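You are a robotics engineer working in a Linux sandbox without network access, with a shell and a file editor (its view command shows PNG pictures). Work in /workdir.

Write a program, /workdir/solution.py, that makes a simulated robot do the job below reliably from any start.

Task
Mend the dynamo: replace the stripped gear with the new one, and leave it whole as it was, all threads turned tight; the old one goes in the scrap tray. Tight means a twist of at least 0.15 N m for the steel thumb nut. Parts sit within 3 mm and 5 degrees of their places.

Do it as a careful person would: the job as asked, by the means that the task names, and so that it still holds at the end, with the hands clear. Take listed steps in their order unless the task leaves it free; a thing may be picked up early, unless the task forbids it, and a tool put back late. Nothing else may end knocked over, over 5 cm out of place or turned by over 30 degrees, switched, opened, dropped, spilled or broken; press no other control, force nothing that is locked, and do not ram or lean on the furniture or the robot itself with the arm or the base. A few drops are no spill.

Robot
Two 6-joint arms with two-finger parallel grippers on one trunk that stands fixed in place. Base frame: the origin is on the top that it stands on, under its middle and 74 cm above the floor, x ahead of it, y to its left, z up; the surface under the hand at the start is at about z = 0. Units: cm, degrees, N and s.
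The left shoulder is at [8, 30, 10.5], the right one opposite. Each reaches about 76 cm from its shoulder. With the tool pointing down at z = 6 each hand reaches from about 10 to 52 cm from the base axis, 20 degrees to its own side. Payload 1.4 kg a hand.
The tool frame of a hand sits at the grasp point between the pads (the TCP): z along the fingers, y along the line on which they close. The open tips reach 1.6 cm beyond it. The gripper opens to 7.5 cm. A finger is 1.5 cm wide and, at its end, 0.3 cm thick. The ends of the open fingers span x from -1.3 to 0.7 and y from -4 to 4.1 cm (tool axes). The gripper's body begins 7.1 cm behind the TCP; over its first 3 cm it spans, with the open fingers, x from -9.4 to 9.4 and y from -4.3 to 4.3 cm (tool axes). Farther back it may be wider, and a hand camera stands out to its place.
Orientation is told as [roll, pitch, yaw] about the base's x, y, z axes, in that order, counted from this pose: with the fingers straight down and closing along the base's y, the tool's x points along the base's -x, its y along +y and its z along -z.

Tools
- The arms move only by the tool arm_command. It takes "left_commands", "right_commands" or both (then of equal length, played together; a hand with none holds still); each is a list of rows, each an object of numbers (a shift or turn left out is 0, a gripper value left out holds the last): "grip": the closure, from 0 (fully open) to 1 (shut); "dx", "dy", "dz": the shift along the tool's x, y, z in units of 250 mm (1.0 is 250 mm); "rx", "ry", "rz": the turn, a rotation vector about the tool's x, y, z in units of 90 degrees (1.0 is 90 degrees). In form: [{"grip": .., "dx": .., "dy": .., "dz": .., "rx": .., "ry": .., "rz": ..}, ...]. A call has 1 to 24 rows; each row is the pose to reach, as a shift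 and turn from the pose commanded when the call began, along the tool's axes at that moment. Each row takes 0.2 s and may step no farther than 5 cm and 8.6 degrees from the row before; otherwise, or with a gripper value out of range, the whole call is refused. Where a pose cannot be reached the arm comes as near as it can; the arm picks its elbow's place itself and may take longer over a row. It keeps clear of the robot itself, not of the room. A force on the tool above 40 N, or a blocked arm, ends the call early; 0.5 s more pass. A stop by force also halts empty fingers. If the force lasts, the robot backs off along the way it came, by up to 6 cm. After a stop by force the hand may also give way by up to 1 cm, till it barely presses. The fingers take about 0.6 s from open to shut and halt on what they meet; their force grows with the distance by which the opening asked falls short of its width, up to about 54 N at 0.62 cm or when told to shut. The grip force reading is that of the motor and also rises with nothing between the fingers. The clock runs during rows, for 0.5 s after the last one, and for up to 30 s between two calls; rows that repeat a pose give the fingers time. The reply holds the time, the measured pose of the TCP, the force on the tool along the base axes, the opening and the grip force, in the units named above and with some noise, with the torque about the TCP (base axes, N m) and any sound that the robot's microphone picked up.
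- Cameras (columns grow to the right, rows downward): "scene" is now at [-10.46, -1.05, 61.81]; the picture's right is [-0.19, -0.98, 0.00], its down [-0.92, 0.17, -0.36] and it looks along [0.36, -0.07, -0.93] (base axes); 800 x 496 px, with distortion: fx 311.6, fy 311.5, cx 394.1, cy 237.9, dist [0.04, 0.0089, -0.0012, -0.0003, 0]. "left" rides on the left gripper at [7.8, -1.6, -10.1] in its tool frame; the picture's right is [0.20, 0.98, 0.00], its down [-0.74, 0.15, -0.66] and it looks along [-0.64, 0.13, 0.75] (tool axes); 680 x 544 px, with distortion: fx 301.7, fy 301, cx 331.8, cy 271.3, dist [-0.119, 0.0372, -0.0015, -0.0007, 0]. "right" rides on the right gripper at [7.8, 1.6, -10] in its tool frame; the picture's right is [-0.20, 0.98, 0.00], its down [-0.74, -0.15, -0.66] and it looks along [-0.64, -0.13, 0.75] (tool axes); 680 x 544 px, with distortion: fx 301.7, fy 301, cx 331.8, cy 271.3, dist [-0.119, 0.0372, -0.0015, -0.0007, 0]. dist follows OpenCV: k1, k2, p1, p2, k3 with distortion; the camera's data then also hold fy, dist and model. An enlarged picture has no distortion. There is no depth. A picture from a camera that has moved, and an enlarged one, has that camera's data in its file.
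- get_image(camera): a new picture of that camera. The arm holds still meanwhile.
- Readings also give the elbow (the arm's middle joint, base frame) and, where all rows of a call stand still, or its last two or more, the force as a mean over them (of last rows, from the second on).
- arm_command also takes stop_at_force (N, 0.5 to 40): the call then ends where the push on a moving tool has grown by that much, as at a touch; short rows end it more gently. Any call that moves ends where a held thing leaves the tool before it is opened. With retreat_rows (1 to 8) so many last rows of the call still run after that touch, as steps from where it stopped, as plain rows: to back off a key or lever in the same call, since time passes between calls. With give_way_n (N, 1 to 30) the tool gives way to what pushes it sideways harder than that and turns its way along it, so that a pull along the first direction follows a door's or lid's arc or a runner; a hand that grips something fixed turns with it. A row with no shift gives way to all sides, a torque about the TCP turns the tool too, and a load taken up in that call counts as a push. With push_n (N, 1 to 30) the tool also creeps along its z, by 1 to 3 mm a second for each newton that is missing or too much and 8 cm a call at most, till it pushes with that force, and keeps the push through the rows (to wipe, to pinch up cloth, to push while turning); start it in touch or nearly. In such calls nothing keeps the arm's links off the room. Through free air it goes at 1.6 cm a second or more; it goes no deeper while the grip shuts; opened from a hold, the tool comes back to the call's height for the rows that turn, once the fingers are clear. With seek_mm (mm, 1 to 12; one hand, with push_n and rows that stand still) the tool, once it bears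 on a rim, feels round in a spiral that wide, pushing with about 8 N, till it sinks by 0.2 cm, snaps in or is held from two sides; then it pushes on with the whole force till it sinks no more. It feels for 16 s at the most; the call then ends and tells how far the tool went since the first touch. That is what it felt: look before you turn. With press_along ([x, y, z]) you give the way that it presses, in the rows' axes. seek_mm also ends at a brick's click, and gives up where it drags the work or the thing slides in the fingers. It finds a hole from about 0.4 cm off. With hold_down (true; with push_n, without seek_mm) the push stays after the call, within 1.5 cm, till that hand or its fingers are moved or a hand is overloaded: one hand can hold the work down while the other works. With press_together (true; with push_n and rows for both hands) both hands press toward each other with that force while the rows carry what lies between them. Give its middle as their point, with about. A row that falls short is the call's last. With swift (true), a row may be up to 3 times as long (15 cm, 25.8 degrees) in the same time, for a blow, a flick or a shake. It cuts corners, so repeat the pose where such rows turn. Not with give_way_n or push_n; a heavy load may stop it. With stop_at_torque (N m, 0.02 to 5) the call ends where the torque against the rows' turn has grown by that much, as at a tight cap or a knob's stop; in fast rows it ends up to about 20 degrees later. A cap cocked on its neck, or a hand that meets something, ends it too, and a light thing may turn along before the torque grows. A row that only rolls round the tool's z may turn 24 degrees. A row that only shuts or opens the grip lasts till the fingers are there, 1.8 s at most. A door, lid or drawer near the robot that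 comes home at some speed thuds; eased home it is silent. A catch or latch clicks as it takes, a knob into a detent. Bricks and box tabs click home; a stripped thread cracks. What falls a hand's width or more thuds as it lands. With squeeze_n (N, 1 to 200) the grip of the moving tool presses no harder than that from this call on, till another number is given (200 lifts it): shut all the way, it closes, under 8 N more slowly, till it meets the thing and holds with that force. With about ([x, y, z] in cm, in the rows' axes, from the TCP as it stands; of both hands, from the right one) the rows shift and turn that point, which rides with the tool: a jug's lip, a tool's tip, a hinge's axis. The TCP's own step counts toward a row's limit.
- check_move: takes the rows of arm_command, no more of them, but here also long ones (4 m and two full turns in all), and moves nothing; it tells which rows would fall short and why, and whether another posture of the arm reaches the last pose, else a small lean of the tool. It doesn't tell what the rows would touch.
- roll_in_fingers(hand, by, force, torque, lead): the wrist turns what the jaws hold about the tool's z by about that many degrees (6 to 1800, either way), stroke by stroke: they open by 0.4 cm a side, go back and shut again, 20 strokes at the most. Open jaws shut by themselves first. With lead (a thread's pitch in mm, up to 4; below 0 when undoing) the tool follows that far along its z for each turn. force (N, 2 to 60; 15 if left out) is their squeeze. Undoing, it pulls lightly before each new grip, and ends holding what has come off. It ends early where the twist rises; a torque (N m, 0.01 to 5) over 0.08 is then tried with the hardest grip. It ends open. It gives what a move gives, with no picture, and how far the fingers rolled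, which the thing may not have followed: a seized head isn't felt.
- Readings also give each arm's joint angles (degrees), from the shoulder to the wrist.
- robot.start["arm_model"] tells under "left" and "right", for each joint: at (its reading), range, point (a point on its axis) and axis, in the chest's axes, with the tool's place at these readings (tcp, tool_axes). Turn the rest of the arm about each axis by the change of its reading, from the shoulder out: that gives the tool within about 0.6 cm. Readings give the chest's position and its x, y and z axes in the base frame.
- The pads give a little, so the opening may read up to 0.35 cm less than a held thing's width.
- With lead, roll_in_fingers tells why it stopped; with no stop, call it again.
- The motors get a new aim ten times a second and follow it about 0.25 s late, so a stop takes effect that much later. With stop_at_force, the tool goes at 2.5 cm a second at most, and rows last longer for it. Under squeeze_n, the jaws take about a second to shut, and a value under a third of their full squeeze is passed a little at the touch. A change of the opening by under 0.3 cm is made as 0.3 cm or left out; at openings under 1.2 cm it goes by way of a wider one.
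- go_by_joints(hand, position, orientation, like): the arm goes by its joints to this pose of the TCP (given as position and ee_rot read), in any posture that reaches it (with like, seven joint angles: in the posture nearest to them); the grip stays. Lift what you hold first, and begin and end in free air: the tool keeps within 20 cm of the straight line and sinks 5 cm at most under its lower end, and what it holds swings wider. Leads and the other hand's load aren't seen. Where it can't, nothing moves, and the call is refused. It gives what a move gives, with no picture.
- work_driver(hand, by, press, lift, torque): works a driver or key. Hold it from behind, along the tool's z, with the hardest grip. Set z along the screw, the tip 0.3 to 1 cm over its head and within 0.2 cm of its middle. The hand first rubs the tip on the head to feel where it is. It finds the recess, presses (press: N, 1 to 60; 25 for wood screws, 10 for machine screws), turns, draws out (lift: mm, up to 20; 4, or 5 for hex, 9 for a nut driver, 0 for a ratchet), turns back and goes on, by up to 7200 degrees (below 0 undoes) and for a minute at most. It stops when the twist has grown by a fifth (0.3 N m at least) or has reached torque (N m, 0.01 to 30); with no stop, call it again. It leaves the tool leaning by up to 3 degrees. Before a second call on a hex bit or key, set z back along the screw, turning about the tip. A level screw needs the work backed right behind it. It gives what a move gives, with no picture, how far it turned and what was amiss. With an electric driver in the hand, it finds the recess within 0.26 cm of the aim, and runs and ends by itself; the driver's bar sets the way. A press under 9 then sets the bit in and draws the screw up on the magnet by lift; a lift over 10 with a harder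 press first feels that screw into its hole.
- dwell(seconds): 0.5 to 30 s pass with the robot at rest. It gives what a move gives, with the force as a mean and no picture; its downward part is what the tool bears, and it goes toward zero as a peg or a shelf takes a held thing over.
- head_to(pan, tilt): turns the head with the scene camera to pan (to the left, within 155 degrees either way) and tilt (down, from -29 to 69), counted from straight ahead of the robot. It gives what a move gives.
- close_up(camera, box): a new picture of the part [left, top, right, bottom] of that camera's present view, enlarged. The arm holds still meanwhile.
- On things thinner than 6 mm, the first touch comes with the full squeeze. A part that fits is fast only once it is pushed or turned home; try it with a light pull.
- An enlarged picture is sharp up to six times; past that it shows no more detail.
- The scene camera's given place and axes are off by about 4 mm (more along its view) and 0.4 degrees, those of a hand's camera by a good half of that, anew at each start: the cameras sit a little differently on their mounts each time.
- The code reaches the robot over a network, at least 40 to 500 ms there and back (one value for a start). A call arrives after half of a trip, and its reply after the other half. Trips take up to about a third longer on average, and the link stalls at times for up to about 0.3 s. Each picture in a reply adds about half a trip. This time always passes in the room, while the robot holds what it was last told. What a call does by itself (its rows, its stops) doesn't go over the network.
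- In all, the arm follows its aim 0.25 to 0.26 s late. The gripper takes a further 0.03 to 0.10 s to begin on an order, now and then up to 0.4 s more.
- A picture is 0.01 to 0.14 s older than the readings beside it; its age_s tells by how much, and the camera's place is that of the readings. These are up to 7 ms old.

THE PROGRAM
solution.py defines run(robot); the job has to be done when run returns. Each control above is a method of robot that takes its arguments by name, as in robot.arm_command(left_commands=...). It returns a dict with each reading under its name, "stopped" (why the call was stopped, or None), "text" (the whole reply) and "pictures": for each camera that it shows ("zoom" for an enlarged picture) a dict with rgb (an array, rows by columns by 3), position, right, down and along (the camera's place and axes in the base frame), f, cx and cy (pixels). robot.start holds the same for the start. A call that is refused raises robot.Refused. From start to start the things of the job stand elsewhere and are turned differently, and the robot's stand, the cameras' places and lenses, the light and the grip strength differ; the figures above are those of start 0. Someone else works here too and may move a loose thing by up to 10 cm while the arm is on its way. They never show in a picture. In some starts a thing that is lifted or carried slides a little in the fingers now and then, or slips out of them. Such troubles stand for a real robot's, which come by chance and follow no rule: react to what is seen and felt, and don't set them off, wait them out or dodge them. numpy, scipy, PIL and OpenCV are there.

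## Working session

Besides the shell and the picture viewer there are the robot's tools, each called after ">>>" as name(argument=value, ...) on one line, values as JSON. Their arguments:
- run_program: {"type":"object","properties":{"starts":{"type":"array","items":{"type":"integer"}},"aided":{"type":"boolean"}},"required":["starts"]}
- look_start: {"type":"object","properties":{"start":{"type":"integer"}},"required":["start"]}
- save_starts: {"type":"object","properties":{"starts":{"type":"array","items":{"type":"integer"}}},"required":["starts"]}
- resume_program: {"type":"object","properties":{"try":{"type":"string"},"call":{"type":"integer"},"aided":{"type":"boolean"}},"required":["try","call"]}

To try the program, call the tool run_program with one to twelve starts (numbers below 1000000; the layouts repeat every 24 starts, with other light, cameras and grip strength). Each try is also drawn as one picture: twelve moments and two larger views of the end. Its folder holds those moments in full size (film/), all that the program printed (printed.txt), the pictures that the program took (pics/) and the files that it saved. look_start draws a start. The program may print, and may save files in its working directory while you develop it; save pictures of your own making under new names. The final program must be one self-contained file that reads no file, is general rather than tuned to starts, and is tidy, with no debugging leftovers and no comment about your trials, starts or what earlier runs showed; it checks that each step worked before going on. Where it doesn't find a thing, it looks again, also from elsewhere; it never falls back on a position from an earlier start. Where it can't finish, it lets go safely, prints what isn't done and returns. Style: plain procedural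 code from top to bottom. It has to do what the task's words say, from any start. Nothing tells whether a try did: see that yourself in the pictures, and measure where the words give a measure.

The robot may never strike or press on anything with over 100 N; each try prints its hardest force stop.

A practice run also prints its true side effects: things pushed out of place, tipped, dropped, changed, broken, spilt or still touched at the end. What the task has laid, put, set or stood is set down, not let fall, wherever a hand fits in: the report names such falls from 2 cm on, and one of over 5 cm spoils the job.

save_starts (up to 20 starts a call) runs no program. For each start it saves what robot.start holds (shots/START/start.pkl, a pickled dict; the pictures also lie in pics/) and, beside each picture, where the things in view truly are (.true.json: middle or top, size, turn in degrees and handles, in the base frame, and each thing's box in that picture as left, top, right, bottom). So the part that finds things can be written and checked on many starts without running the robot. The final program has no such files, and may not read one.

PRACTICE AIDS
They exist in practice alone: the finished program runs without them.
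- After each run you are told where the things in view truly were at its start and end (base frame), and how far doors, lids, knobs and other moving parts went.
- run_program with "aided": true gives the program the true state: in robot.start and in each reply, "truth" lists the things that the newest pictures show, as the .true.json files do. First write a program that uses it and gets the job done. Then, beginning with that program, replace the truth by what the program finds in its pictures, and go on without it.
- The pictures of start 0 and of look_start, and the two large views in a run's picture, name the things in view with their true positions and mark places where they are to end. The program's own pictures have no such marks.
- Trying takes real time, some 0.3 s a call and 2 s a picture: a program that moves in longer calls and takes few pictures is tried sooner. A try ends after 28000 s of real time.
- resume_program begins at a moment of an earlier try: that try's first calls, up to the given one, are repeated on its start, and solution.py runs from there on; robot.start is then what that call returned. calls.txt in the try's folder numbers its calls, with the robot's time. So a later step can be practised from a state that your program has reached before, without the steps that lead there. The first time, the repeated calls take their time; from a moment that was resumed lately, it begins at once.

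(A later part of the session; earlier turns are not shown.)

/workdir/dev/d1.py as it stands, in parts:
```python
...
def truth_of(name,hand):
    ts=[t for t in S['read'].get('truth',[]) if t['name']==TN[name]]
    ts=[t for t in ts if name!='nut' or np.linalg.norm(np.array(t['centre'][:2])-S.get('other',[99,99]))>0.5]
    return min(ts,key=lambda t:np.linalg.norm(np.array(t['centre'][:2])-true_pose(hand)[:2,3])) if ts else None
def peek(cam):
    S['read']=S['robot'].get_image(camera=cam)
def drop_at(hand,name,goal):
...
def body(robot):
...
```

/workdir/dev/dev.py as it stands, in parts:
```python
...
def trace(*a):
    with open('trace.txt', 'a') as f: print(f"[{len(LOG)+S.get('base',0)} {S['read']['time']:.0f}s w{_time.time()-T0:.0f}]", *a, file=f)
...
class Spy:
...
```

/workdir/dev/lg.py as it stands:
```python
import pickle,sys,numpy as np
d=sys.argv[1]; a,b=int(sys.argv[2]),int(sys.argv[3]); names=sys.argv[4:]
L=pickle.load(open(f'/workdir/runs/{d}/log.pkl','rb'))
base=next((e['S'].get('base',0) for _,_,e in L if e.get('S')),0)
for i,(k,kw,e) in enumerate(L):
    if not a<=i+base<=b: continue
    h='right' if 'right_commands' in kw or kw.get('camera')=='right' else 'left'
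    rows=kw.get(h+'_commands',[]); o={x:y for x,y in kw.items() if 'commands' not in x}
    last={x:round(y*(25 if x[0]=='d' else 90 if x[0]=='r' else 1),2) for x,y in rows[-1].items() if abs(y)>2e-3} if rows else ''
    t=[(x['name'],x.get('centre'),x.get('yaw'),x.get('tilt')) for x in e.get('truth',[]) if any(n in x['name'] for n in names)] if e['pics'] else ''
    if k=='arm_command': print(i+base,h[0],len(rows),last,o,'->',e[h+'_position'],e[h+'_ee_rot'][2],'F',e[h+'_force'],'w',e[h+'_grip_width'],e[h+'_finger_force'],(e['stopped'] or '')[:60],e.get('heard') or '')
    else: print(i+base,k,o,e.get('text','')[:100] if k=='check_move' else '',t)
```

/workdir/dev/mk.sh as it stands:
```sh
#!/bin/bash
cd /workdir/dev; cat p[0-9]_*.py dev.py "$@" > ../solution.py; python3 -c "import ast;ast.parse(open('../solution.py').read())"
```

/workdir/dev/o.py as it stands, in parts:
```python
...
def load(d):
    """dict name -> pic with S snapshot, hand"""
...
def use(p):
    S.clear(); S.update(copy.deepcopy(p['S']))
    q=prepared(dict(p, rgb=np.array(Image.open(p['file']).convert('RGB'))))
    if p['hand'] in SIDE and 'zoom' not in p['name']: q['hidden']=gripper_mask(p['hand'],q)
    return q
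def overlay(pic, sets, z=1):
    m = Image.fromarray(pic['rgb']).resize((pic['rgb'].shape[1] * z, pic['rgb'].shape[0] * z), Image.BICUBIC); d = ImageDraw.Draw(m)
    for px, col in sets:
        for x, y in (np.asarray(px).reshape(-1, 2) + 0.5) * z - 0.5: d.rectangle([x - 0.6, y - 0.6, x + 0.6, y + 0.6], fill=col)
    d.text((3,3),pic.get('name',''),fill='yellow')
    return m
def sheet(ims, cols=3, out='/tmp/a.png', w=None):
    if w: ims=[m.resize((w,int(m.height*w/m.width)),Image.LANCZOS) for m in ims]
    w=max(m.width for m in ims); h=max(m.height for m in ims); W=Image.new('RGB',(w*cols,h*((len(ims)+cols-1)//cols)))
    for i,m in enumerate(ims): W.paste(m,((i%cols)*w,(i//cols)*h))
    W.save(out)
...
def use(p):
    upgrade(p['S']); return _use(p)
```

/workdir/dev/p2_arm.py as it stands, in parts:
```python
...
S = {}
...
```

>>> run_program(starts=[0,1,2,3,4,6], aided=true)

```text
start 0: the program crashed; ended at 47 s after 28 calls; force stops 0; side effects: none; picture: runs/028_start0/film.png
truly, at the start (base frame, cm): dynamo case middle [19.1, 4.2, 3.6], turned -77.0 degrees; large gear middle [18.4, 7.7, 5.7], turned -77.0 degrees; new gear middle [21.0, 31.0, 1.3], turned 90.0 degrees; cover bar middle [19.1, 4.2, 6.2], turned -77.0 degrees; steel thumb nut middle [16.9, 14.0, 7.2], turned -77.0 degrees; steel thumb nut middle [21.3, -5.5, 7.2], turned -77.0 degrees; hand knob middle [18.4, 7.7, 7.8], turned -77.0 degrees; stripped gear middle [19.6, 2.8, 4.9], turned -68.0 degrees; scrap tray inside top [21.4, -21.1, 0.4], turned -90.0 degrees; spares tray middle [21.0, 31.0, 0.6], turned -90.0 degrees; scrap tray middle [21.4, -21.1, 1.2], turned -90.0 degrees; dynamo leaflet middle [39.5, 0.1, 13.3], turned -91.0 degrees; tape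 measure middle [65.0, -43.0, 3.3], turned -70.0 degrees; offcut bin middle [62.0, -58.0, 6.3], turned -90.0 degrees; orange t-shirt middle [28.9, 64.7, 3.1], its own corners (two of the hem, then the upper outer ends) [[32.1, 65.8, 0.9], [29.5, 66.5, 0.1], [23.1, 73.3, 0.1], [31.6, 54.7, 0.2]], the middle of its top edge [24.5, 63.0, 0.2], 21% lying open; magnifying glass middle [63.0, 66.0, 0.9], turned -65.0 degrees
truly, at the end (base frame, cm): dynamo case middle [19.1, 4.2, 3.6], turned -77.0 degrees; large gear middle [18.4, 7.6, 5.7], turned -77.0 degrees; new gear middle [21.0, 31.0, 1.3], turned 90.0 degrees; cover bar middle [19.1, 4.2, 6.2], turned -77.0 degrees; steel thumb nut middle [16.9, 14.0, 7.2], turned -77.0 degrees; steel thumb nut middle [21.3, -5.5, 7.2], turned -77.0 degrees; hand knob middle [20.8, 41.5, 1.1], turned 45.0 degrees; stripped gear middle [19.6, 2.8, 4.9], turned -68.0 degrees; scrap tray inside top [21.4, -21.1, 0.4], turned -90.0 degrees; spares tray middle [21.0, 31.0, 0.6], turned -90.0 degrees; scrap tray middle [21.4, -21.1, 1.2], turned -90.0 degrees; orange t-shirt middle [28.9, 64.7, 3.1], its own corners (two of the hem, then the upper outer ends) [[32.1, 65.8, 0.9], [29.5, 66.5, 0.1], [23.1, 73.3, 0.1], [31.6, 54.7, 0.2]], the middle of its top edge [24.5, 63.0, 0.2], 21% lying open; tape measure middle [65.0, -43.0, 3.3], turned -70.0 degrees; dynamo leaflet middle [39.5, 0.1, 13.3], turned -91.0 degrees; offcut bin middle [62.0, -58.0, 6.3], turned -90.0 degrees
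Traceback (most recent call last):
  File "solution.py", line 1600, in run
    def run(robot): dev_run(robot,body)
                    ~~~~~~~^^^^^^^^^^^^
  File "solution.py", line 1524, in dev_run
    try: body(Spy(robot))
         ~~~~^^^^^^^^^^^^
  File "solution.py", line 1588, in body
    drops('left','knob',6.65,[lambda:upright(21,U(40,46),12.5,45),lambda:near_path(np.array([22,22,0.]),np.array([22,40,0.]),12.5,(-30,20)),lambda:near_path(D(-3.5),D(-13),12,(hd,hd))])
    ~~~~~^^^^^^^^^^^^^^^^^^^^^^^^^^^^^^^^^^^^^^^^^^^^^^^^^^^^^^^^^^^^^^^^^^^^^^^^^^^^^^^^^^^^^^^^^^^^^^^^^^^^^^^^^^^^^^^^^^^^^^^^^^^^^^^^^^^^^^^^^^^^^^^^^^^^^^^^^^^^^^^^^^^^^^^^^^^^^^^^
  File "solution.py", line 1577, in drops
    t=drop_at(hand,name,goal())
  File "solution.py", line 1558, in drop_at
    rise(hand,13); peek(hand); t=truth_of(name,hand)
                                 ~~~~~~~~^^^^^^^^^^^
  File "solution.py", line 1551, in truth_of
    return min(ts,key=lambda t:np.linalg.norm(np.array(t['centre'][:2])-true_pose(hand)[:2,3])) if ts else None
           ~~~^^^^^^^^^^^^^^^^^^^^^^^^^^^^^^^^^^^^^^^^^^^^^^^^^^^^^^^^^^^^^^^^^^^^^^^^^^^^^^^^^
  File "solution.py", line 1551, in <lambda>
    return min(ts,key=lambda t:np.linalg.norm(np.array(t['centre'][:2])-true_pose(hand)[:2,3])) if ts else None
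                                                                        ~~~~~~~~~^^^^^^
  File "solution.py", line 286, in true_pose
    q = backward(hand, read_pose(hand))
                       ~~~~~~~~~^^^^^^
  File "solution.py", line 274, in read_pose
    T = pose(*S['read'][hand + '_position'])
              ~~~~~~~~~^^^^^^^^^^^^^^^^^^^^
KeyError: 'left_position'

start 1: the program crashed; ended at 45 s after 28 calls; force stops 0; side effects: none; picture: runs/028_start1/film.png
truly, at the start (base frame, cm): dynamo case middle [20.4, 4.7, 3.6], turned -101.0 degrees; large gear middle [21.1, 8.1, 5.7], turned -101.0 degrees; new gear middle [21.0, 31.0, 1.3], turned 90.0 degrees; cover bar middle [20.4, 4.7, 6.2], turned -101.0 degrees; steel thumb nut middle [22.2, 14.5, 7.2], turned -101.0 degrees; steel thumb nut middle [18.6, -5.2, 7.2], turned -101.0 degrees; hand knob middle [21.1, 8.1, 7.8], turned -101.0 degrees; stripped gear middle [20.3, 3.1, 4.9], turned -92.0 degrees; scrap tray inside top [21.9, -17.4, 0.4], turned -88.0 degrees; spares tray middle [21.0, 31.0, 0.6], turned -90.0 degrees; scrap tray middle [21.9, -17.4, 1.2], turned -88.0 degrees; orange t-shirt middle [28.9, 64.7, 3.1], its own corners (two of the hem, then the upper outer ends) [[32.1, 65.8, 0.9], [29.5, 66.5, 0.1], [23.1, 73.3, 0.1], [31.6, 54.7, 0.2]], the middle of its top edge [24.5, 63.0, 0.2], 21% lying open; dynamo leaflet middle [39.6, 11.8, 13.3], turned -89.0 degrees; tape measure middle [65.0, -43.0, 3.3], turned -70.0 degrees; magnifying glass middle [63.0, 66.0, 0.9], turned -65.0 degrees; offcut bin middle [62.0, -58.0, 6.3], turned -90.0 degrees
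truly, at the end (base frame, cm): dynamo case middle [20.4, 4.7, 3.6], turned -101.0 degrees; large gear middle [21.1, 8.1, 5.7], turned -101.0 degrees; new gear middle [21.0, 31.0, 1.3], turned 90.0 degrees; cover bar middle [20.4, 4.7, 6.2], turned -101.0 degrees; steel thumb nut middle [22.2, 14.5, 7.2], turned -101.0 degrees; steel thumb nut middle [18.6, -5.2, 7.2], turned -101.0 degrees; hand knob middle [21.0, 45.6, 1.1], turned 45.0 degrees; stripped gear middle [20.3, 3.1, 4.9], turned -92.0 degrees; scrap tray inside top [21.9, -17.4, 0.4], turned -88.0 degrees; spares tray middle [21.0, 31.0, 0.6], turned -90.0 degrees; orange t-shirt middle [28.9, 64.7, 3.1], its own corners (two of the hem, then the upper outer ends) [[32.1, 65.8, 0.9], [29.5, 66.5, 0.1], [23.1, 73.3, 0.1], [31.6, 54.7, 0.2]], the middle of its top edge [24.5, 63.0, 0.2], 21% lying open; scrap tray middle [21.9, -17.4, 1.2], turned -88.0 degrees; tape measure middle [65.0, -43.0, 3.3], turned -70.0 degrees; offcut bin middle [62.0, -58.0, 6.3], turned -90.0 degrees; dynamo leaflet middle [39.6, 11.8, 13.3], turned -89.0 degrees
Traceback (most recent call last):
  File "solution.py", line 1600, in run
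    def run(robot): dev_run(robot,body)
                    ~~~~~~~^^^^^^^^^^^^
  File "solution.py", line 1524, in dev_run
    try: body(Spy(robot))
         ~~~~^^^^^^^^^^^^
  File "solution.py", line 1588, in body
    drops('left','knob',6.65,[lambda:upright(21,U(40,46),12.5,45),lambda:near_path(np.array([22,22,0.]),np.array([22,40,0.]),12.5,(-30,20)),lambda:near_path(D(-3.5),D(-13),12,(hd,hd))])
    ~~~~~^^^^^^^^^^^^^^^^^^^^^^^^^^^^^^^^^^^^^^^^^^^^^^^^^^^^^^^^^^^^^^^^^^^^^^^^^^^^^^^^^^^^^^^^^^^^^^^^^^^^^^^^^^^^^^^^^^^^^^^^^^^^^^^^^^^^^^^^^^^^^^^^^^^^^^^^^^^^^^^^^^^^^^^^^^^^^^^^
  File "solution.py", line 1577, in drops
    t=drop_at(hand,name,goal())
  File "solution.py", line 1558, in drop_at
    rise(hand,13); peek(hand); t=truth_of(name,hand)
                                 ~~~~~~~~^^^^^^^^^^^
  File "solution.py", line 1551, in truth_of
    return min(ts,key=lambda t:np.linalg.norm(np.array(t['centre'][:2])-true_pose(hand)[:2,3])) if ts else None
           ~~~^^^^^^^^^^^^^^^^^^^^^^^^^^^^^^^^^^^^^^^^^^^^^^^^^^^^^^^^^^^^^^^^^^^^^^^^^^^^^^^^^
  File "solution.py", line 1551, in <lambda>
    return min(ts,key=lambda t:np.linalg.norm(np.array(t['centre'][:2])-true_pose(hand)[:2,3])) if ts else None
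                                                                        ~~~~~~~~~^^^^^^
  File "solution.py", line 286, in true_pose
    q = backward(hand, read_pose(hand))
                       ~~~~~~~~~^^^^^^
  File "solution.py", line 274, in read_pose
    T = pose(*S['read'][hand + '_position'])
              ~~~~~~~~~^^^^^^^^^^^^^^^^^^^^
KeyError: 'left_position'

start 2: the program crashed; ended at 37 s after 28 calls; force stops 0; side effects: none; picture: runs/028_start2/film.png
truly, at the start (base frame, cm): dynamo case middle [17.8, 4.3, 3.6], turned -81.0 degrees; large gear middle [17.3, 7.8, 5.7], turned -81.0 degrees; new gear middle [21.0, 31.0, 1.3], turned 90.0 degrees; cover bar middle [17.8, 4.3, 6.2], turned -81.0 degrees; steel thumb nut middle [16.2, 14.2, 7.2], turned -81.0 degrees; steel thumb nut middle [19.4, -5.5, 7.2], turned -81.0 degrees; hand knob middle [17.3, 7.8, 7.8], turned -81.0 degrees; stripped gear middle [18.2, 2.8, 4.9], turned -72.0 degrees; scrap tray inside top [21.5, -19.1, 0.4], turned -87.0 degrees; spares tray middle [21.0, 31.0, 0.6], turned -90.0 degrees; scrap tray middle [21.5, -19.1, 1.2], turned -87.0 degrees; dynamo leaflet middle [40.0, 0.8, 13.3], turned -87.0 degrees; tape measure middle [65.0, -43.0, 3.3], turned -70.0 degrees; offcut bin middle [62.0, -58.0, 6.3], turned -90.0 degrees; orange t-shirt middle [28.9, 64.7, 3.1], its own corners (two of the hem, then the upper outer ends) [[32.1, 65.8, 0.9], [29.5, 66.5, 0.1], [23.1, 73.3, 0.1], [31.6, 54.7, 0.2]], the middle of its top edge [24.5, 63.0, 0.2], 21% lying open; magnifying glass middle [63.0, 66.0, 0.9], turned -65.0 degrees
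truly, at the end (base frame, cm): dynamo case middle [17.8, 4.3, 3.6], turned -81.0 degrees; large gear middle [17.3, 7.8, 5.7], turned -81.0 degrees; new gear middle [21.0, 31.0, 1.3], turned 90.0 degrees; cover bar middle [17.8, 4.3, 6.2], turned -81.0 degrees; steel thumb nut middle [16.2, 14.2, 7.2], turned -81.0 degrees; steel thumb nut middle [19.4, -5.5, 7.2], turned -81.0 degrees; hand knob middle [21.1, 40.8, 1.1], turned 45.0 degrees; stripped gear middle [18.2, 2.8, 4.9], turned -72.0 degrees; scrap tray inside top [21.5, -19.1, 0.4], turned -87.0 degrees; spares tray middle [21.0, 31.0, 0.6], turned -90.0 degrees; scrap tray middle [21.5, -19.1, 1.2], turned -87.0 degrees; orange t-shirt middle [28.9, 64.7, 3.1], its own corners (two of the hem, then the upper outer ends) [[32.1, 65.8, 0.9], [29.5, 66.5, 0.1], [23.1, 73.3, 0.1], [31.6, 54.7, 0.2]], the middle of its top edge [24.5, 63.0, 0.2], 21% lying open; tape measure middle [65.0, -43.0, 3.3], turned -70.0 degrees; dynamo leaflet middle [40.0, 0.8, 13.3], turned -87.0 degrees; offcut bin middle [62.0, -58.0, 6.3], turned -90.0 degrees
Traceback (most recent call last):
  File "solution.py", line 1600, in run
    def run(robot): dev_run(robot,body)
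                    ~~~~~~~^^^^^^^^^^^^
  File "solution.py", line 1524, in dev_run
    try: body(Spy(robot))
         ~~~~^^^^^^^^^^^^
  File "solution.py", line 1588, in body
    drops('left','knob',6.65,[lambda:upright(21,U(40,46),12.5,45),lambda:near_path(np.array([22,22,0.]),np.array([22,40,0.]),12.5,(-30,20)),lambda:near_path(D(-3.5),D(-13),12,(hd,hd))])
    ~~~~~^^^^^^^^^^^^^^^^^^^^^^^^^^^^^^^^^^^^^^^^^^^^^^^^^^^^^^^^^^^^^^^^^^^^^^^^^^^^^^^^^^^^^^^^^^^^^^^^^^^^^^^^^^^^^^^^^^^^^^^^^^^^^^^^^^^^^^^^^^^^^^^^^^^^^^^^^^^^^^^^^^^^^^^^^^^^^^^^
  File "solution.py", line 1577, in drops
    t=drop_at(hand,name,goal())
  File "solution.py", line 1558, in drop_at
    rise(hand,13); peek(hand); t=truth_of(name,hand)
                                 ~~~~~~~~^^^^^^^^^^^
  File "solution.py", line 1551, in truth_of
    return min(ts,key=lambda t:np.linalg.norm(np.array(t['centre'][:2])-true_pose(hand)[:2,3])) if ts else None
           ~~~^^^^^^^^^^^^^^^^^^^^^^^^^^^^^^^^^^^^^^^^^^^^^^^^^^^^^^^^^^^^^^^^^^^^^^^^^^^^^^^^^
  File "solution.py", line 1551, in <lambda>
    return min(ts,key=lambda t:np.linalg.norm(np.array(t['centre'][:2])-true_pose(hand)[:2,3])) if ts else None
                                                                        ~~~~~~~~~^^^^^^
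  File "solution.py", line 286, in true_pose
    q = backward(hand, read_pose(hand))
                       ~~~~~~~~~^^^^^^
  File "solution.py", line 274, in read_pose
    T = pose(*S['read'][hand + '_position'])
              ~~~~~~~~~^^^^^^^^^^^^^^^^^^^^
KeyError: 'left_position'

start 3: the program crashed; ended at 46 s after 28 calls; force stops 0; side effects: none; picture: runs/028_start3/film.png
truly, at the start (base frame, cm): dynamo case middle [17.7, 8.6, 3.6], turned -104.0 degrees; large gear middle [18.5, 12.0, 5.7], turned -104.0 degrees; new gear middle [21.0, 31.0, 1.3], turned 90.0 degrees; cover bar middle [17.7, 8.6, 6.2], turned -104.0 degrees; steel thumb nut middle [20.0, 18.4, 7.2], turned -104.0 degrees; steel thumb nut middle [15.3, -1.1, 7.2], turned -104.0 degrees; hand knob middle [18.5, 12.0, 7.8], turned -104.0 degrees; stripped gear middle [17.4, 7.1, 4.9], turned -95.0 degrees; scrap tray inside top [22.5, -14.9, 0.4], turned -89.0 degrees; spares tray middle [21.0, 31.0, 0.6], turned -90.0 degrees; scrap tray middle [22.5, -14.9, 1.2], turned -89.0 degrees; dynamo leaflet middle [40.3, 2.1, 13.3], turned -92.0 degrees; tape measure middle [65.0, -43.0, 3.3], turned -70.0 degrees; offcut bin middle [62.0, -58.0, 6.3], turned -90.0 degrees; orange t-shirt middle [28.9, 64.7, 3.1], its own corners (two of the hem, then the upper outer ends) [[32.1, 65.8, 0.9], [29.5, 66.5, 0.1], [23.1, 73.3, 0.1], [31.6, 54.7, 0.2]], the middle of its top edge [24.5, 63.0, 0.2], 21% lying open; magnifying glass middle [63.0, 66.0, 0.9], turned -65.0 degrees
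truly, at the end (base frame, cm): dynamo case middle [17.7, 8.6, 3.6], turned -104.0 degrees; large gear middle [18.5, 12.0, 5.7], turned -104.0 degrees; new gear middle [21.0, 31.0, 1.3], turned 90.0 degrees; cover bar middle [17.7, 8.6, 6.2], turned -104.0 degrees; steel thumb nut middle [20.0, 18.4, 7.2], turned -104.0 degrees; steel thumb nut middle [15.3, -1.1, 7.2], turned -104.0 degrees; hand knob middle [30.2, 37.7, 1.1], turned 91.0 degrees; stripped gear middle [17.4, 7.1, 4.9], turned -95.0 degrees; scrap tray inside top [22.5, -14.9, 0.4], turned -89.0 degrees; spares tray middle [21.0, 31.0, 0.6], turned -90.0 degrees; scrap tray middle [22.5, -14.9, 1.2], turned -89.0 degrees; orange t-shirt middle [28.9, 64.7, 3.1], its own corners (two of the hem, then the upper outer ends) [[32.1, 65.8, 0.9], [29.5, 66.5, 0.1], [23.1, 73.3, 0.1], [31.6, 54.7, 0.2]], the middle of its top edge [24.5, 63.0, 0.2], 21% lying open; tape measure middle [65.0, -43.0, 3.3], turned -70.0 degrees; dynamo leaflet middle [40.3, 2.1, 13.3], turned -92.0 degrees; offcut bin middle [62.0, -58.0, 6.3], turned -90.0 degrees
Traceback (most recent call last):
  File "solution.py", line 1600, in run
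    def run(robot): dev_run(robot,body)
                    ~~~~~~~^^^^^^^^^^^^
  File "solution.py", line 1524, in dev_run
    try: body(Spy(robot))
         ~~~~^^^^^^^^^^^^
  File "solution.py", line 1588, in body
    drops('left','knob',6.65,[lambda:upright(21,U(40,46),12.5,45),lambda:near_path(np.array([22,22,0.]),np.array([22,40,0.]),12.5,(-30,20)),lambda:near_path(D(-3.5),D(-13),12,(hd,hd))])
    ~~~~~^^^^^^^^^^^^^^^^^^^^^^^^^^^^^^^^^^^^^^^^^^^^^^^^^^^^^^^^^^^^^^^^^^^^^^^^^^^^^^^^^^^^^^^^^^^^^^^^^^^^^^^^^^^^^^^^^^^^^^^^^^^^^^^^^^^^^^^^^^^^^^^^^^^^^^^^^^^^^^^^^^^^^^^^^^^^^^^^
  File "solution.py", line 1577, in drops
    t=drop_at(hand,name,goal())
  File "solution.py", line 1558, in drop_at
    rise(hand,13); peek(hand); t=truth_of(name,hand)
                                 ~~~~~~~~^^^^^^^^^^^
  File "solution.py", line 1551, in truth_of
    return min(ts,key=lambda t:np.linalg.norm(np.array(t['centre'][:2])-true_pose(hand)[:2,3])) if ts else None
           ~~~^^^^^^^^^^^^^^^^^^^^^^^^^^^^^^^^^^^^^^^^^^^^^^^^^^^^^^^^^^^^^^^^^^^^^^^^^^^^^^^^^
  File "solution.py", line 1551, in <lambda>
    return min(ts,key=lambda t:np.linalg.norm(np.array(t['centre'][:2])-true_pose(hand)[:2,3])) if ts else None
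                                                                        ~~~~~~~~~^^^^^^
  File "solution.py", line 286, in true_pose
    q = backward(hand, read_pose(hand))
                       ~~~~~~~~~^^^^^^
  File "solution.py", line 274, in read_pose
    T = pose(*S['read'][hand + '_position'])
              ~~~~~~~~~^^^^^^^^^^^^^^^^^^^^
KeyError: 'left_position'

start 4: the program crashed; ended at 45 s after 31 calls; force stops 0; side effects: none; picture: runs/028_start4/film.png
truly, at the start (base frame, cm): dynamo case middle [18.5, 7.4, 3.6], turned -67.0 degrees; large gear middle [17.2, 10.6, 5.7], turned -67.0 degrees; new gear middle [21.0, 31.0, 1.3], turned 90.0 degrees; cover bar middle [18.5, 7.4, 6.2], turned -67.0 degrees; steel thumb nut middle [14.6, 16.6, 7.2], turned -67.0 degrees; steel thumb nut middle [22.4, -1.8, 7.2], turned -67.0 degrees; hand knob middle [17.2, 10.6, 7.8], turned -67.0 degrees; stripped gear middle [19.2, 6.0, 4.9], turned -58.0 degrees; scrap tray inside top [22.0, -17.1, 0.4], turned -95.0 degrees; spares tray middle [21.0, 31.0, 0.6], turned -90.0 degrees; dynamo leaflet middle [40.4, 9.6, 13.3], turned -91.0 degrees; scrap tray middle [22.0, -17.1, 1.2], turned -95.0 degrees; tape measure middle [65.0, -43.0, 3.3], turned -70.0 degrees; orange t-shirt middle [28.9, 64.7, 3.1], its own corners (two of the hem, then the upper outer ends) [[32.1, 65.8, 0.9], [29.5, 66.5, 0.1], [23.1, 73.3, 0.1], [31.6, 54.7, 0.2]], the middle of its top edge [24.5, 63.0, 0.2], 21% lying open; offcut bin middle [62.0, -58.0, 6.3], turned -90.0 degrees
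truly, at the end (base frame, cm): dynamo case middle [18.5, 7.4, 3.6], turned -67.0 degrees; large gear middle [17.2, 10.6, 5.7], turned -67.0 degrees; new gear middle [21.0, 31.0, 1.3], turned 90.0 degrees; cover bar middle [18.5, 7.4, 6.2], turned -67.0 degrees; steel thumb nut middle [14.6, 16.6, 7.2], turned -67.0 degrees; steel thumb nut middle [22.4, -1.8, 7.2], turned -67.0 degrees; hand knob middle [21.2, 41.6, 1.1], turned 45.0 degrees; stripped gear middle [19.2, 6.0, 4.9], turned -58.0 degrees; scrap tray inside top [22.0, -17.1, 0.4], turned -95.0 degrees; spares tray middle [21.0, 31.0, 0.6], turned -90.0 degrees; scrap tray middle [22.0, -17.1, 1.2], turned -95.0 degrees; orange t-shirt middle [28.9, 64.7, 3.1], its own corners (two of the hem, then the upper outer ends) [[32.1, 65.8, 0.9], [29.5, 66.5, 0.1], [23.1, 73.3, 0.1], [31.6, 54.7, 0.2]], the middle of its top edge [24.5, 63.0, 0.2], 21% lying open; tape measure middle [65.0, -43.0, 3.3], turned -70.0 degrees; dynamo leaflet middle [40.4, 9.6, 13.3], turned -91.0 degrees; offcut bin middle [62.0, -58.0, 6.3], turned -90.0 degrees
Traceback (most recent call last):
  File "solution.py", line 1600, in run
    def run(robot): dev_run(robot,body)
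                    ~~~~~~~^^^^^^^^^^^^
  File "solution.py", line 1524, in dev_run
    try: body(Spy(robot))
         ~~~~^^^^^^^^^^^^
  File "solution.py", line 1588, in body
    drops('left','knob',6.65,[lambda:upright(21,U(40,46),12.5,45),lambda:near_path(np.array([22,22,0.]),np.array([22,40,0.]),12.5,(-30,20)),lambda:near_path(D(-3.5),D(-13),12,(hd,hd))])
    ~~~~~^^^^^^^^^^^^^^^^^^^^^^^^^^^^^^^^^^^^^^^^^^^^^^^^^^^^^^^^^^^^^^^^^^^^^^^^^^^^^^^^^^^^^^^^^^^^^^^^^^^^^^^^^^^^^^^^^^^^^^^^^^^^^^^^^^^^^^^^^^^^^^^^^^^^^^^^^^^^^^^^^^^^^^^^^^^^^^^^
  File "solution.py", line 1577, in drops
    t=drop_at(hand,name,goal())
  File "solution.py", line 1558, in drop_at
    rise(hand,13); peek(hand); t=truth_of(name,hand)
                                 ~~~~~~~~^^^^^^^^^^^
  File "solution.py", line 1551, in truth_of
    return min(ts,key=lambda t:np.linalg.norm(np.array(t['centre'][:2])-true_pose(hand)[:2,3])) if ts else None
           ~~~^^^^^^^^^^^^^^^^^^^^^^^^^^^^^^^^^^^^^^^^^^^^^^^^^^^^^^^^^^^^^^^^^^^^^^^^^^^^^^^^^
  File "solution.py", line 1551, in <lambda>
    return min(ts,key=lambda t:np.linalg.norm(np.array(t['centre'][:2])-true_pose(hand)[:2,3])) if ts else None
                                                                        ~~~~~~~~~^^^^^^
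  File "solution.py", line 286, in true_pose
    q = backward(hand, read_pose(hand))
                       ~~~~~~~~~^^^^^^
  File "solution.py", line 274, in read_pose
    T = pose(*S['read'][hand + '_position'])
              ~~~~~~~~~^^^^^^^^^^^^^^^^^^^^
KeyError: 'left_position'

start 6: the program crashed; ended at 36 s after 28 calls; force stops 0; side effects: none; picture: runs/028_start6/film.png
truly, at the start (base frame, cm): dynamo case middle [21.3, 10.0, 3.6], turned -83.0 degrees; large gear middle [20.9, 13.4, 5.7], turned -83.0 degrees; new gear middle [21.0, 31.0, 1.3], turned 90.0 degrees; cover bar middle [21.3, 10.0, 6.2], turned -83.0 degrees; steel thumb nut middle [20.1, 19.9, 7.2], turned -83.0 degrees; steel thumb nut middle [22.5, 0.0, 7.2], turned -83.0 degrees; hand knob middle [20.9, 13.4, 7.8], turned -83.0 degrees; stripped gear middle [21.6, 8.5, 4.9], turned -74.0 degrees; scrap tray inside top [20.8, -11.8, 0.4], turned 162.0 degrees; spares tray middle [21.0, 31.0, 0.6], turned -90.0 degrees; scrap tray middle [20.8, -11.8, 1.2], turned 162.0 degrees; dynamo leaflet middle [40.1, 0.8, 13.3], turned -90.0 degrees; tape measure middle [65.0, -43.0, 3.3], turned -70.0 degrees; offcut bin middle [62.0, -58.0, 6.3], turned -90.0 degrees; orange t-shirt middle [28.9, 64.7, 3.1], its own corners (two of the hem, then the upper outer ends) [[32.1, 65.8, 0.9], [29.5, 66.5, 0.1], [23.1, 73.3, 0.1], [31.6, 54.7, 0.2]], the middle of its top edge [24.5, 63.0, 0.2], 21% lying open; magnifying glass middle [63.0, 66.0, 0.9], turned -65.0 degrees
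truly, at the end (base frame, cm): dynamo case middle [21.3, 10.0, 3.6], turned -83.0 degrees; large gear middle [20.8, 13.5, 5.7], turned -83.0 degrees; new gear middle [21.0, 31.0, 1.3], turned 90.0 degrees; cover bar middle [21.3, 10.0, 6.2], turned -83.0 degrees; steel thumb nut middle [20.1, 19.9, 7.2], turned -83.0 degrees; steel thumb nut middle [22.5, 0.0, 7.2], turned -83.0 degrees; hand knob middle [21.4, 40.7, 1.1], turned 45.0 degrees; stripped gear middle [21.6, 8.5, 4.9], turned -74.0 degrees; scrap tray inside top [20.8, -11.8, 0.4], turned 162.0 degrees; spares tray middle [21.0, 31.0, 0.6], turned -90.0 degrees; orange t-shirt middle [28.9, 64.7, 3.1], its own corners (two of the hem, then the upper outer ends) [[32.1, 65.8, 0.9], [29.5, 66.5, 0.1], [23.1, 73.3, 0.1], [31.6, 54.7, 0.2]], the middle of its top edge [24.5, 63.0, 0.2], 21% lying open; scrap tray middle [20.8, -11.8, 1.2], turned 162.0 degrees; tape measure middle [65.0, -43.0, 3.3], turned -70.0 degrees; dynamo leaflet middle [40.1, 0.8, 13.3], turned -90.0 degrees; offcut bin middle [62.0, -58.0, 6.3], turned -90.0 degrees
Traceback (most recent call last):
  File "solution.py", line 1600, in run
    def run(robot): dev_run(robot,body)
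                    ~~~~~~~^^^^^^^^^^^^
  File "solution.py", line 1524, in dev_run
    try: body(Spy(robot))
         ~~~~^^^^^^^^^^^^
  File "solution.py", line 1588, in body
    drops('left','knob',6.65,[lambda:upright(21,U(40,46),12.5,45),lambda:near_path(np.array([22,22,0.]),np.array([22,40,0.]),12.5,(-30,20)),lambda:near_path(D(-3.5),D(-13),12,(hd,hd))])
    ~~~~~^^^^^^^^^^^^^^^^^^^^^^^^^^^^^^^^^^^^^^^^^^^^^^^^^^^^^^^^^^^^^^^^^^^^^^^^^^^^^^^^^^^^^^^^^^^^^^^^^^^^^^^^^^^^^^^^^^^^^^^^^^^^^^^^^^^^^^^^^^^^^^^^^^^^^^^^^^^^^^^^^^^^^^^^^^^^^^^^
  File "solution.py", line 1577, in drops
    t=drop_at(hand,name,goal())
  File "solution.py", line 1558, in drop_at
    rise(hand,13); peek(hand); t=truth_of(name,hand)
                                 ~~~~~~~~^^^^^^^^^^^
  File "solution.py", line 1551, in truth_of
    return min(ts,key=lambda t:np.linalg.norm(np.array(t['centre'][:2])-true_pose(hand)[:2,3])) if ts else None
           ~~~^^^^^^^^^^^^^^^^^^^^^^^^^^^^^^^^^^^^^^^^^^^^^^^^^^^^^^^^^^^^^^^^^^^^^^^^^^^^^^^^^
  File "solution.py", line 1551, in <lambda>
    return min(ts,key=lambda t:np.linalg.norm(np.array(t['centre'][:2])-true_pose(hand)[:2,3])) if ts else None
                                                                        ~~~~~~~~~^^^^^^
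  File "solution.py", line 286, in true_pose
    q = backward(hand, read_pose(hand))
                       ~~~~~~~~~^^^^^^
  File "solution.py", line 274, in read_pose
    T = pose(*S['read'][hand + '_position'])
              ~~~~~~~~~^^^^^^^^^^^^^^^^^^^^
KeyError: 'left_position'
```

```bash
cd /workdir/dev; python3 - <<'E'
s=open('d1.py').read()
s=s.replace("S['read'].get('truth',[])","LOG[-1][2].get('truth',[])").replace("S['read']=S['robot'].get_image(camera=cam)","S['robot'].get_image(camera=cam)")
open('d1.py','w').write(s)
s=open('dev.py').read()
s=s.replace("""    try: body(Spy(robot))
""","""    try: body(Spy(robot))
    except Exception as e:
        import traceback
        trace(traceback.format_exc()[-1200:]); print('CRASH', repr(e)[:100])
""")
open('dev.py','w').write(s)
E
./mk.sh d1.py
```

```text
(no output)
```

>>> run_program(starts=[0], aided=true)

```text
start 0: the program ran to its end; ended at 404 s after 233 calls; force stops 0; side effects: none; picture: runs/029_start0/film.png
truly, at the start (base frame, cm): dynamo case middle [19.1, 4.2, 3.6], turned -77.0 degrees; large gear middle [18.4, 7.7, 5.7], turned -77.0 degrees; new gear middle [21.0, 31.0, 1.3], turned 90.0 degrees; cover bar middle [19.1, 4.2, 6.2], turned -77.0 degrees; steel thumb nut middle [16.9, 14.0, 7.2], turned -77.0 degrees; steel thumb nut middle [21.3, -5.5, 7.2], turned -77.0 degrees; hand knob middle [18.4, 7.7, 7.8], turned -77.0 degrees; stripped gear middle [19.6, 2.8, 4.9], turned -68.0 degrees; scrap tray inside top [21.4, -21.1, 0.4], turned -90.0 degrees; spares tray middle [21.0, 31.0, 0.6], turned -90.0 degrees; scrap tray middle [21.4, -21.1, 1.2], turned -90.0 degrees; dynamo leaflet middle [39.5, 0.1, 13.3], turned -91.0 degrees; tape measure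 middle [65.0, -43.0, 3.3], turned -70.0 degrees; offcut bin middle [62.0, -58.0, 6.3], turned -90.0 degrees; orange t-shirt middle [28.9, 64.7, 3.1], its own corners (two of the hem, then the upper outer ends) [[32.1, 65.8, 0.9], [29.5, 66.5, 0.1], [23.1, 73.3, 0.1], [31.6, 54.7, 0.2]], the middle of its top edge [24.5, 63.0, 0.2], 21% lying open; magnifying glass middle [63.0, 66.0, 0.9], turned -65.0 degrees
truly, at the end (base frame, cm): dynamo case middle [21.2, 20.4, 4.6], turned -90.0 degrees; large gear middle [21.2, 23.7, 7.1], turned -85.0 degrees; cover bar middle [21.2, 20.1, 7.2], turned -90.0 degrees; steel thumb nut middle [21.2, 30.0, 9.1], turned -90.0 degrees; steel thumb nut middle [28.1, 5.1, 1.3], turned -41.0 degrees; hand knob middle [11.8, 25.6, 1.1], turned -179.0 degrees; stripped gear middle [21.3, 18.7, 5.8], turned -93.0 degrees; scrap tray inside top [21.4, -21.1, 0.4], turned -90.0 degrees; spares tray middle [21.0, 31.0, 0.6], turned -90.0 degrees; dynamo leaflet middle [39.5, 0.1, 13.3], turned -91.0 degrees; scrap tray middle [21.4, -21.1, 1.2], turned -90.0 degrees; orange t-shirt middle [28.9, 64.7, 3.1], its own corners (two of the hem, then the upper outer ends) [[32.1, 65.8, 0.9], [29.5, 66.5, 0.1], [23.1, 73.3, 0.1], [31.6, 54.7, 0.2]], the middle of its top edge [24.5, 63.0, 0.2], 21% lying open
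the bar has slipped out of the left hand
CRASH Refused('row 5 steps farther than a row can; nothing moved')
```

```bash
cd /workdir/runs; grep -h "DROP\|TROUBLE\|REAL\|Error" 029_start*/trace.txt | cut -c1-220
```

```text
[28 47s w37] DROP knob from [-35.7   9.9  12.6] [20.9 41.2] -> [-36.    9.9   1.1] moved 0.3 tilt 0 [0.0, 2.3] thud
[48 72s w58] DROP knob from [-29.1   9.5  12.5] [22.  34.7] -> [-29.3   9.2   1.5] moved 0.4 tilt 0 [0.4, 2.7] thud
[83 120s w105] DROP knob from [-9.  -0.1 12.1] [17.2 13. ] -> [-6.7 -0.5  8.7] moved 2.4 tilt 90 [6.3, 11.2] 
[111 153s w148] TROUBLE nut the left hand does not get to its place on the dynamo
[188 335s w332] DROP nut from [ 9.7  2.1 10.6] [23.2 -4.8] -> [9.6 2.9 5.1] moved 0.8 tilt 90 [3.4, 6.8] 
[204 361s w358] REAL SLIP the bar has slipped out of the left hand
[225 388s w388] DROP bar from [-16.4   5.   11.7] [20.8 20.3] -> [-16.1   5.3   7.2] moved 0.4 tilt 5 [5.9, 8.5] 
```

```bash
cd /workdir/runs; tail -22 029_start0/trace.txt | cut -c1-220; cd ../dev; python3 lg.py 029_start0 226 233 | cut -c1-220
```

```text
  File "solution.py", line 874, in settle
    go(hand, above, above[2, 3])
    ~~^^^^^^^^^^^^^^^^^^^^^^^^^^
  File "solution.py", line 844, in go
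    move(hand, goal)
    ~~~~^^^^^^^^^^^^
  File "solution.py", line 405, in move
    reply = send(hand, steps + steps[-1:] * rest, **options)
  File "solution.py", line 359, in send
    return act(hand, 'arm_command', **{hand + '_commands': rows}, **options)
  File "solution.py", line 333, in act
    S['read'] = getattr(S['robot'], control)(**arguments)
                ~~~~~~~~~~~~~~~~~~~~~~~~~~~~^^^^^^^^^^^^^
  File "solution.py", line 1515, in call
    r = f(**kw)
           ~~~~~~~~~~~~^^
Refused: row 5 steps farther than a row can; nothing moved

226 l 1 {'dx': -0.74, 'dy': 0.64, 'dz': 0.52, 'rx': -0.65, 'ry': -1.07, 'rz': 1.07} {} -> [21.32, 19.54, 12.38] -93.5 F [-0.6, 0.8, -0.1] w 4.93 0.1  
227 get_image {'camera': 'left'}  []
228 l 13 {'dx': 10.26, 'dy': -0.97, 'dz': -0.73, 'rx': -0.95, 'ry': -0.48, 'rz': -89.72} {} -> [21.08, 29.76, 12.69] -4.1 F [-2.9, -1.1, -3.2] w 4.93 0.0  
229 r 1 {'grip': 0.53} {'squeeze_n': 200} -> [20.98, -30.12, 13.13] -2.5 F [-0.4, 0.3, 0.4] w 3.55 0.0  
230 r 17 {'dx': 3.29, 'dy': 32.74, 'dz': 1.62, 'rx': -4.4, 'ry': -2.03, 'rz': -122.37} {} -> [19.15, 2.74, 11.16] 119.9 F [-1.8, -5.8, -2.6] w 3.55 0.0  
231 get_image {'camera': 'right'}  []
232 r 1 {} {} -> [19.18, 2.74, 11.2] 119.9 F [-0.3, -2.6, -1.1] w 3.55 0.0  
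```

```bash
cd /workdir/dev; python3 - <<'E'
exec(open('o.py').read())
P=load('029_start0')
want=[p for n,p in P.items() if 80<=p['call']<=92 or 186<=p['call']<=196]
print([(p['call'],p['name']) for p in want])
sheet([overlay(use(p),[]) for p in want if p['hand']!='scene'],4,w=400)
E
```

```text
[(83, '102_left'), (85, '105_left'), (86, '106_zoom'), (88, '108_zoom'), (92, '113_left'), (188, '225_right'), (190, '227_right'), (191, '228_zoom'), (193, '230_zoom')]
```

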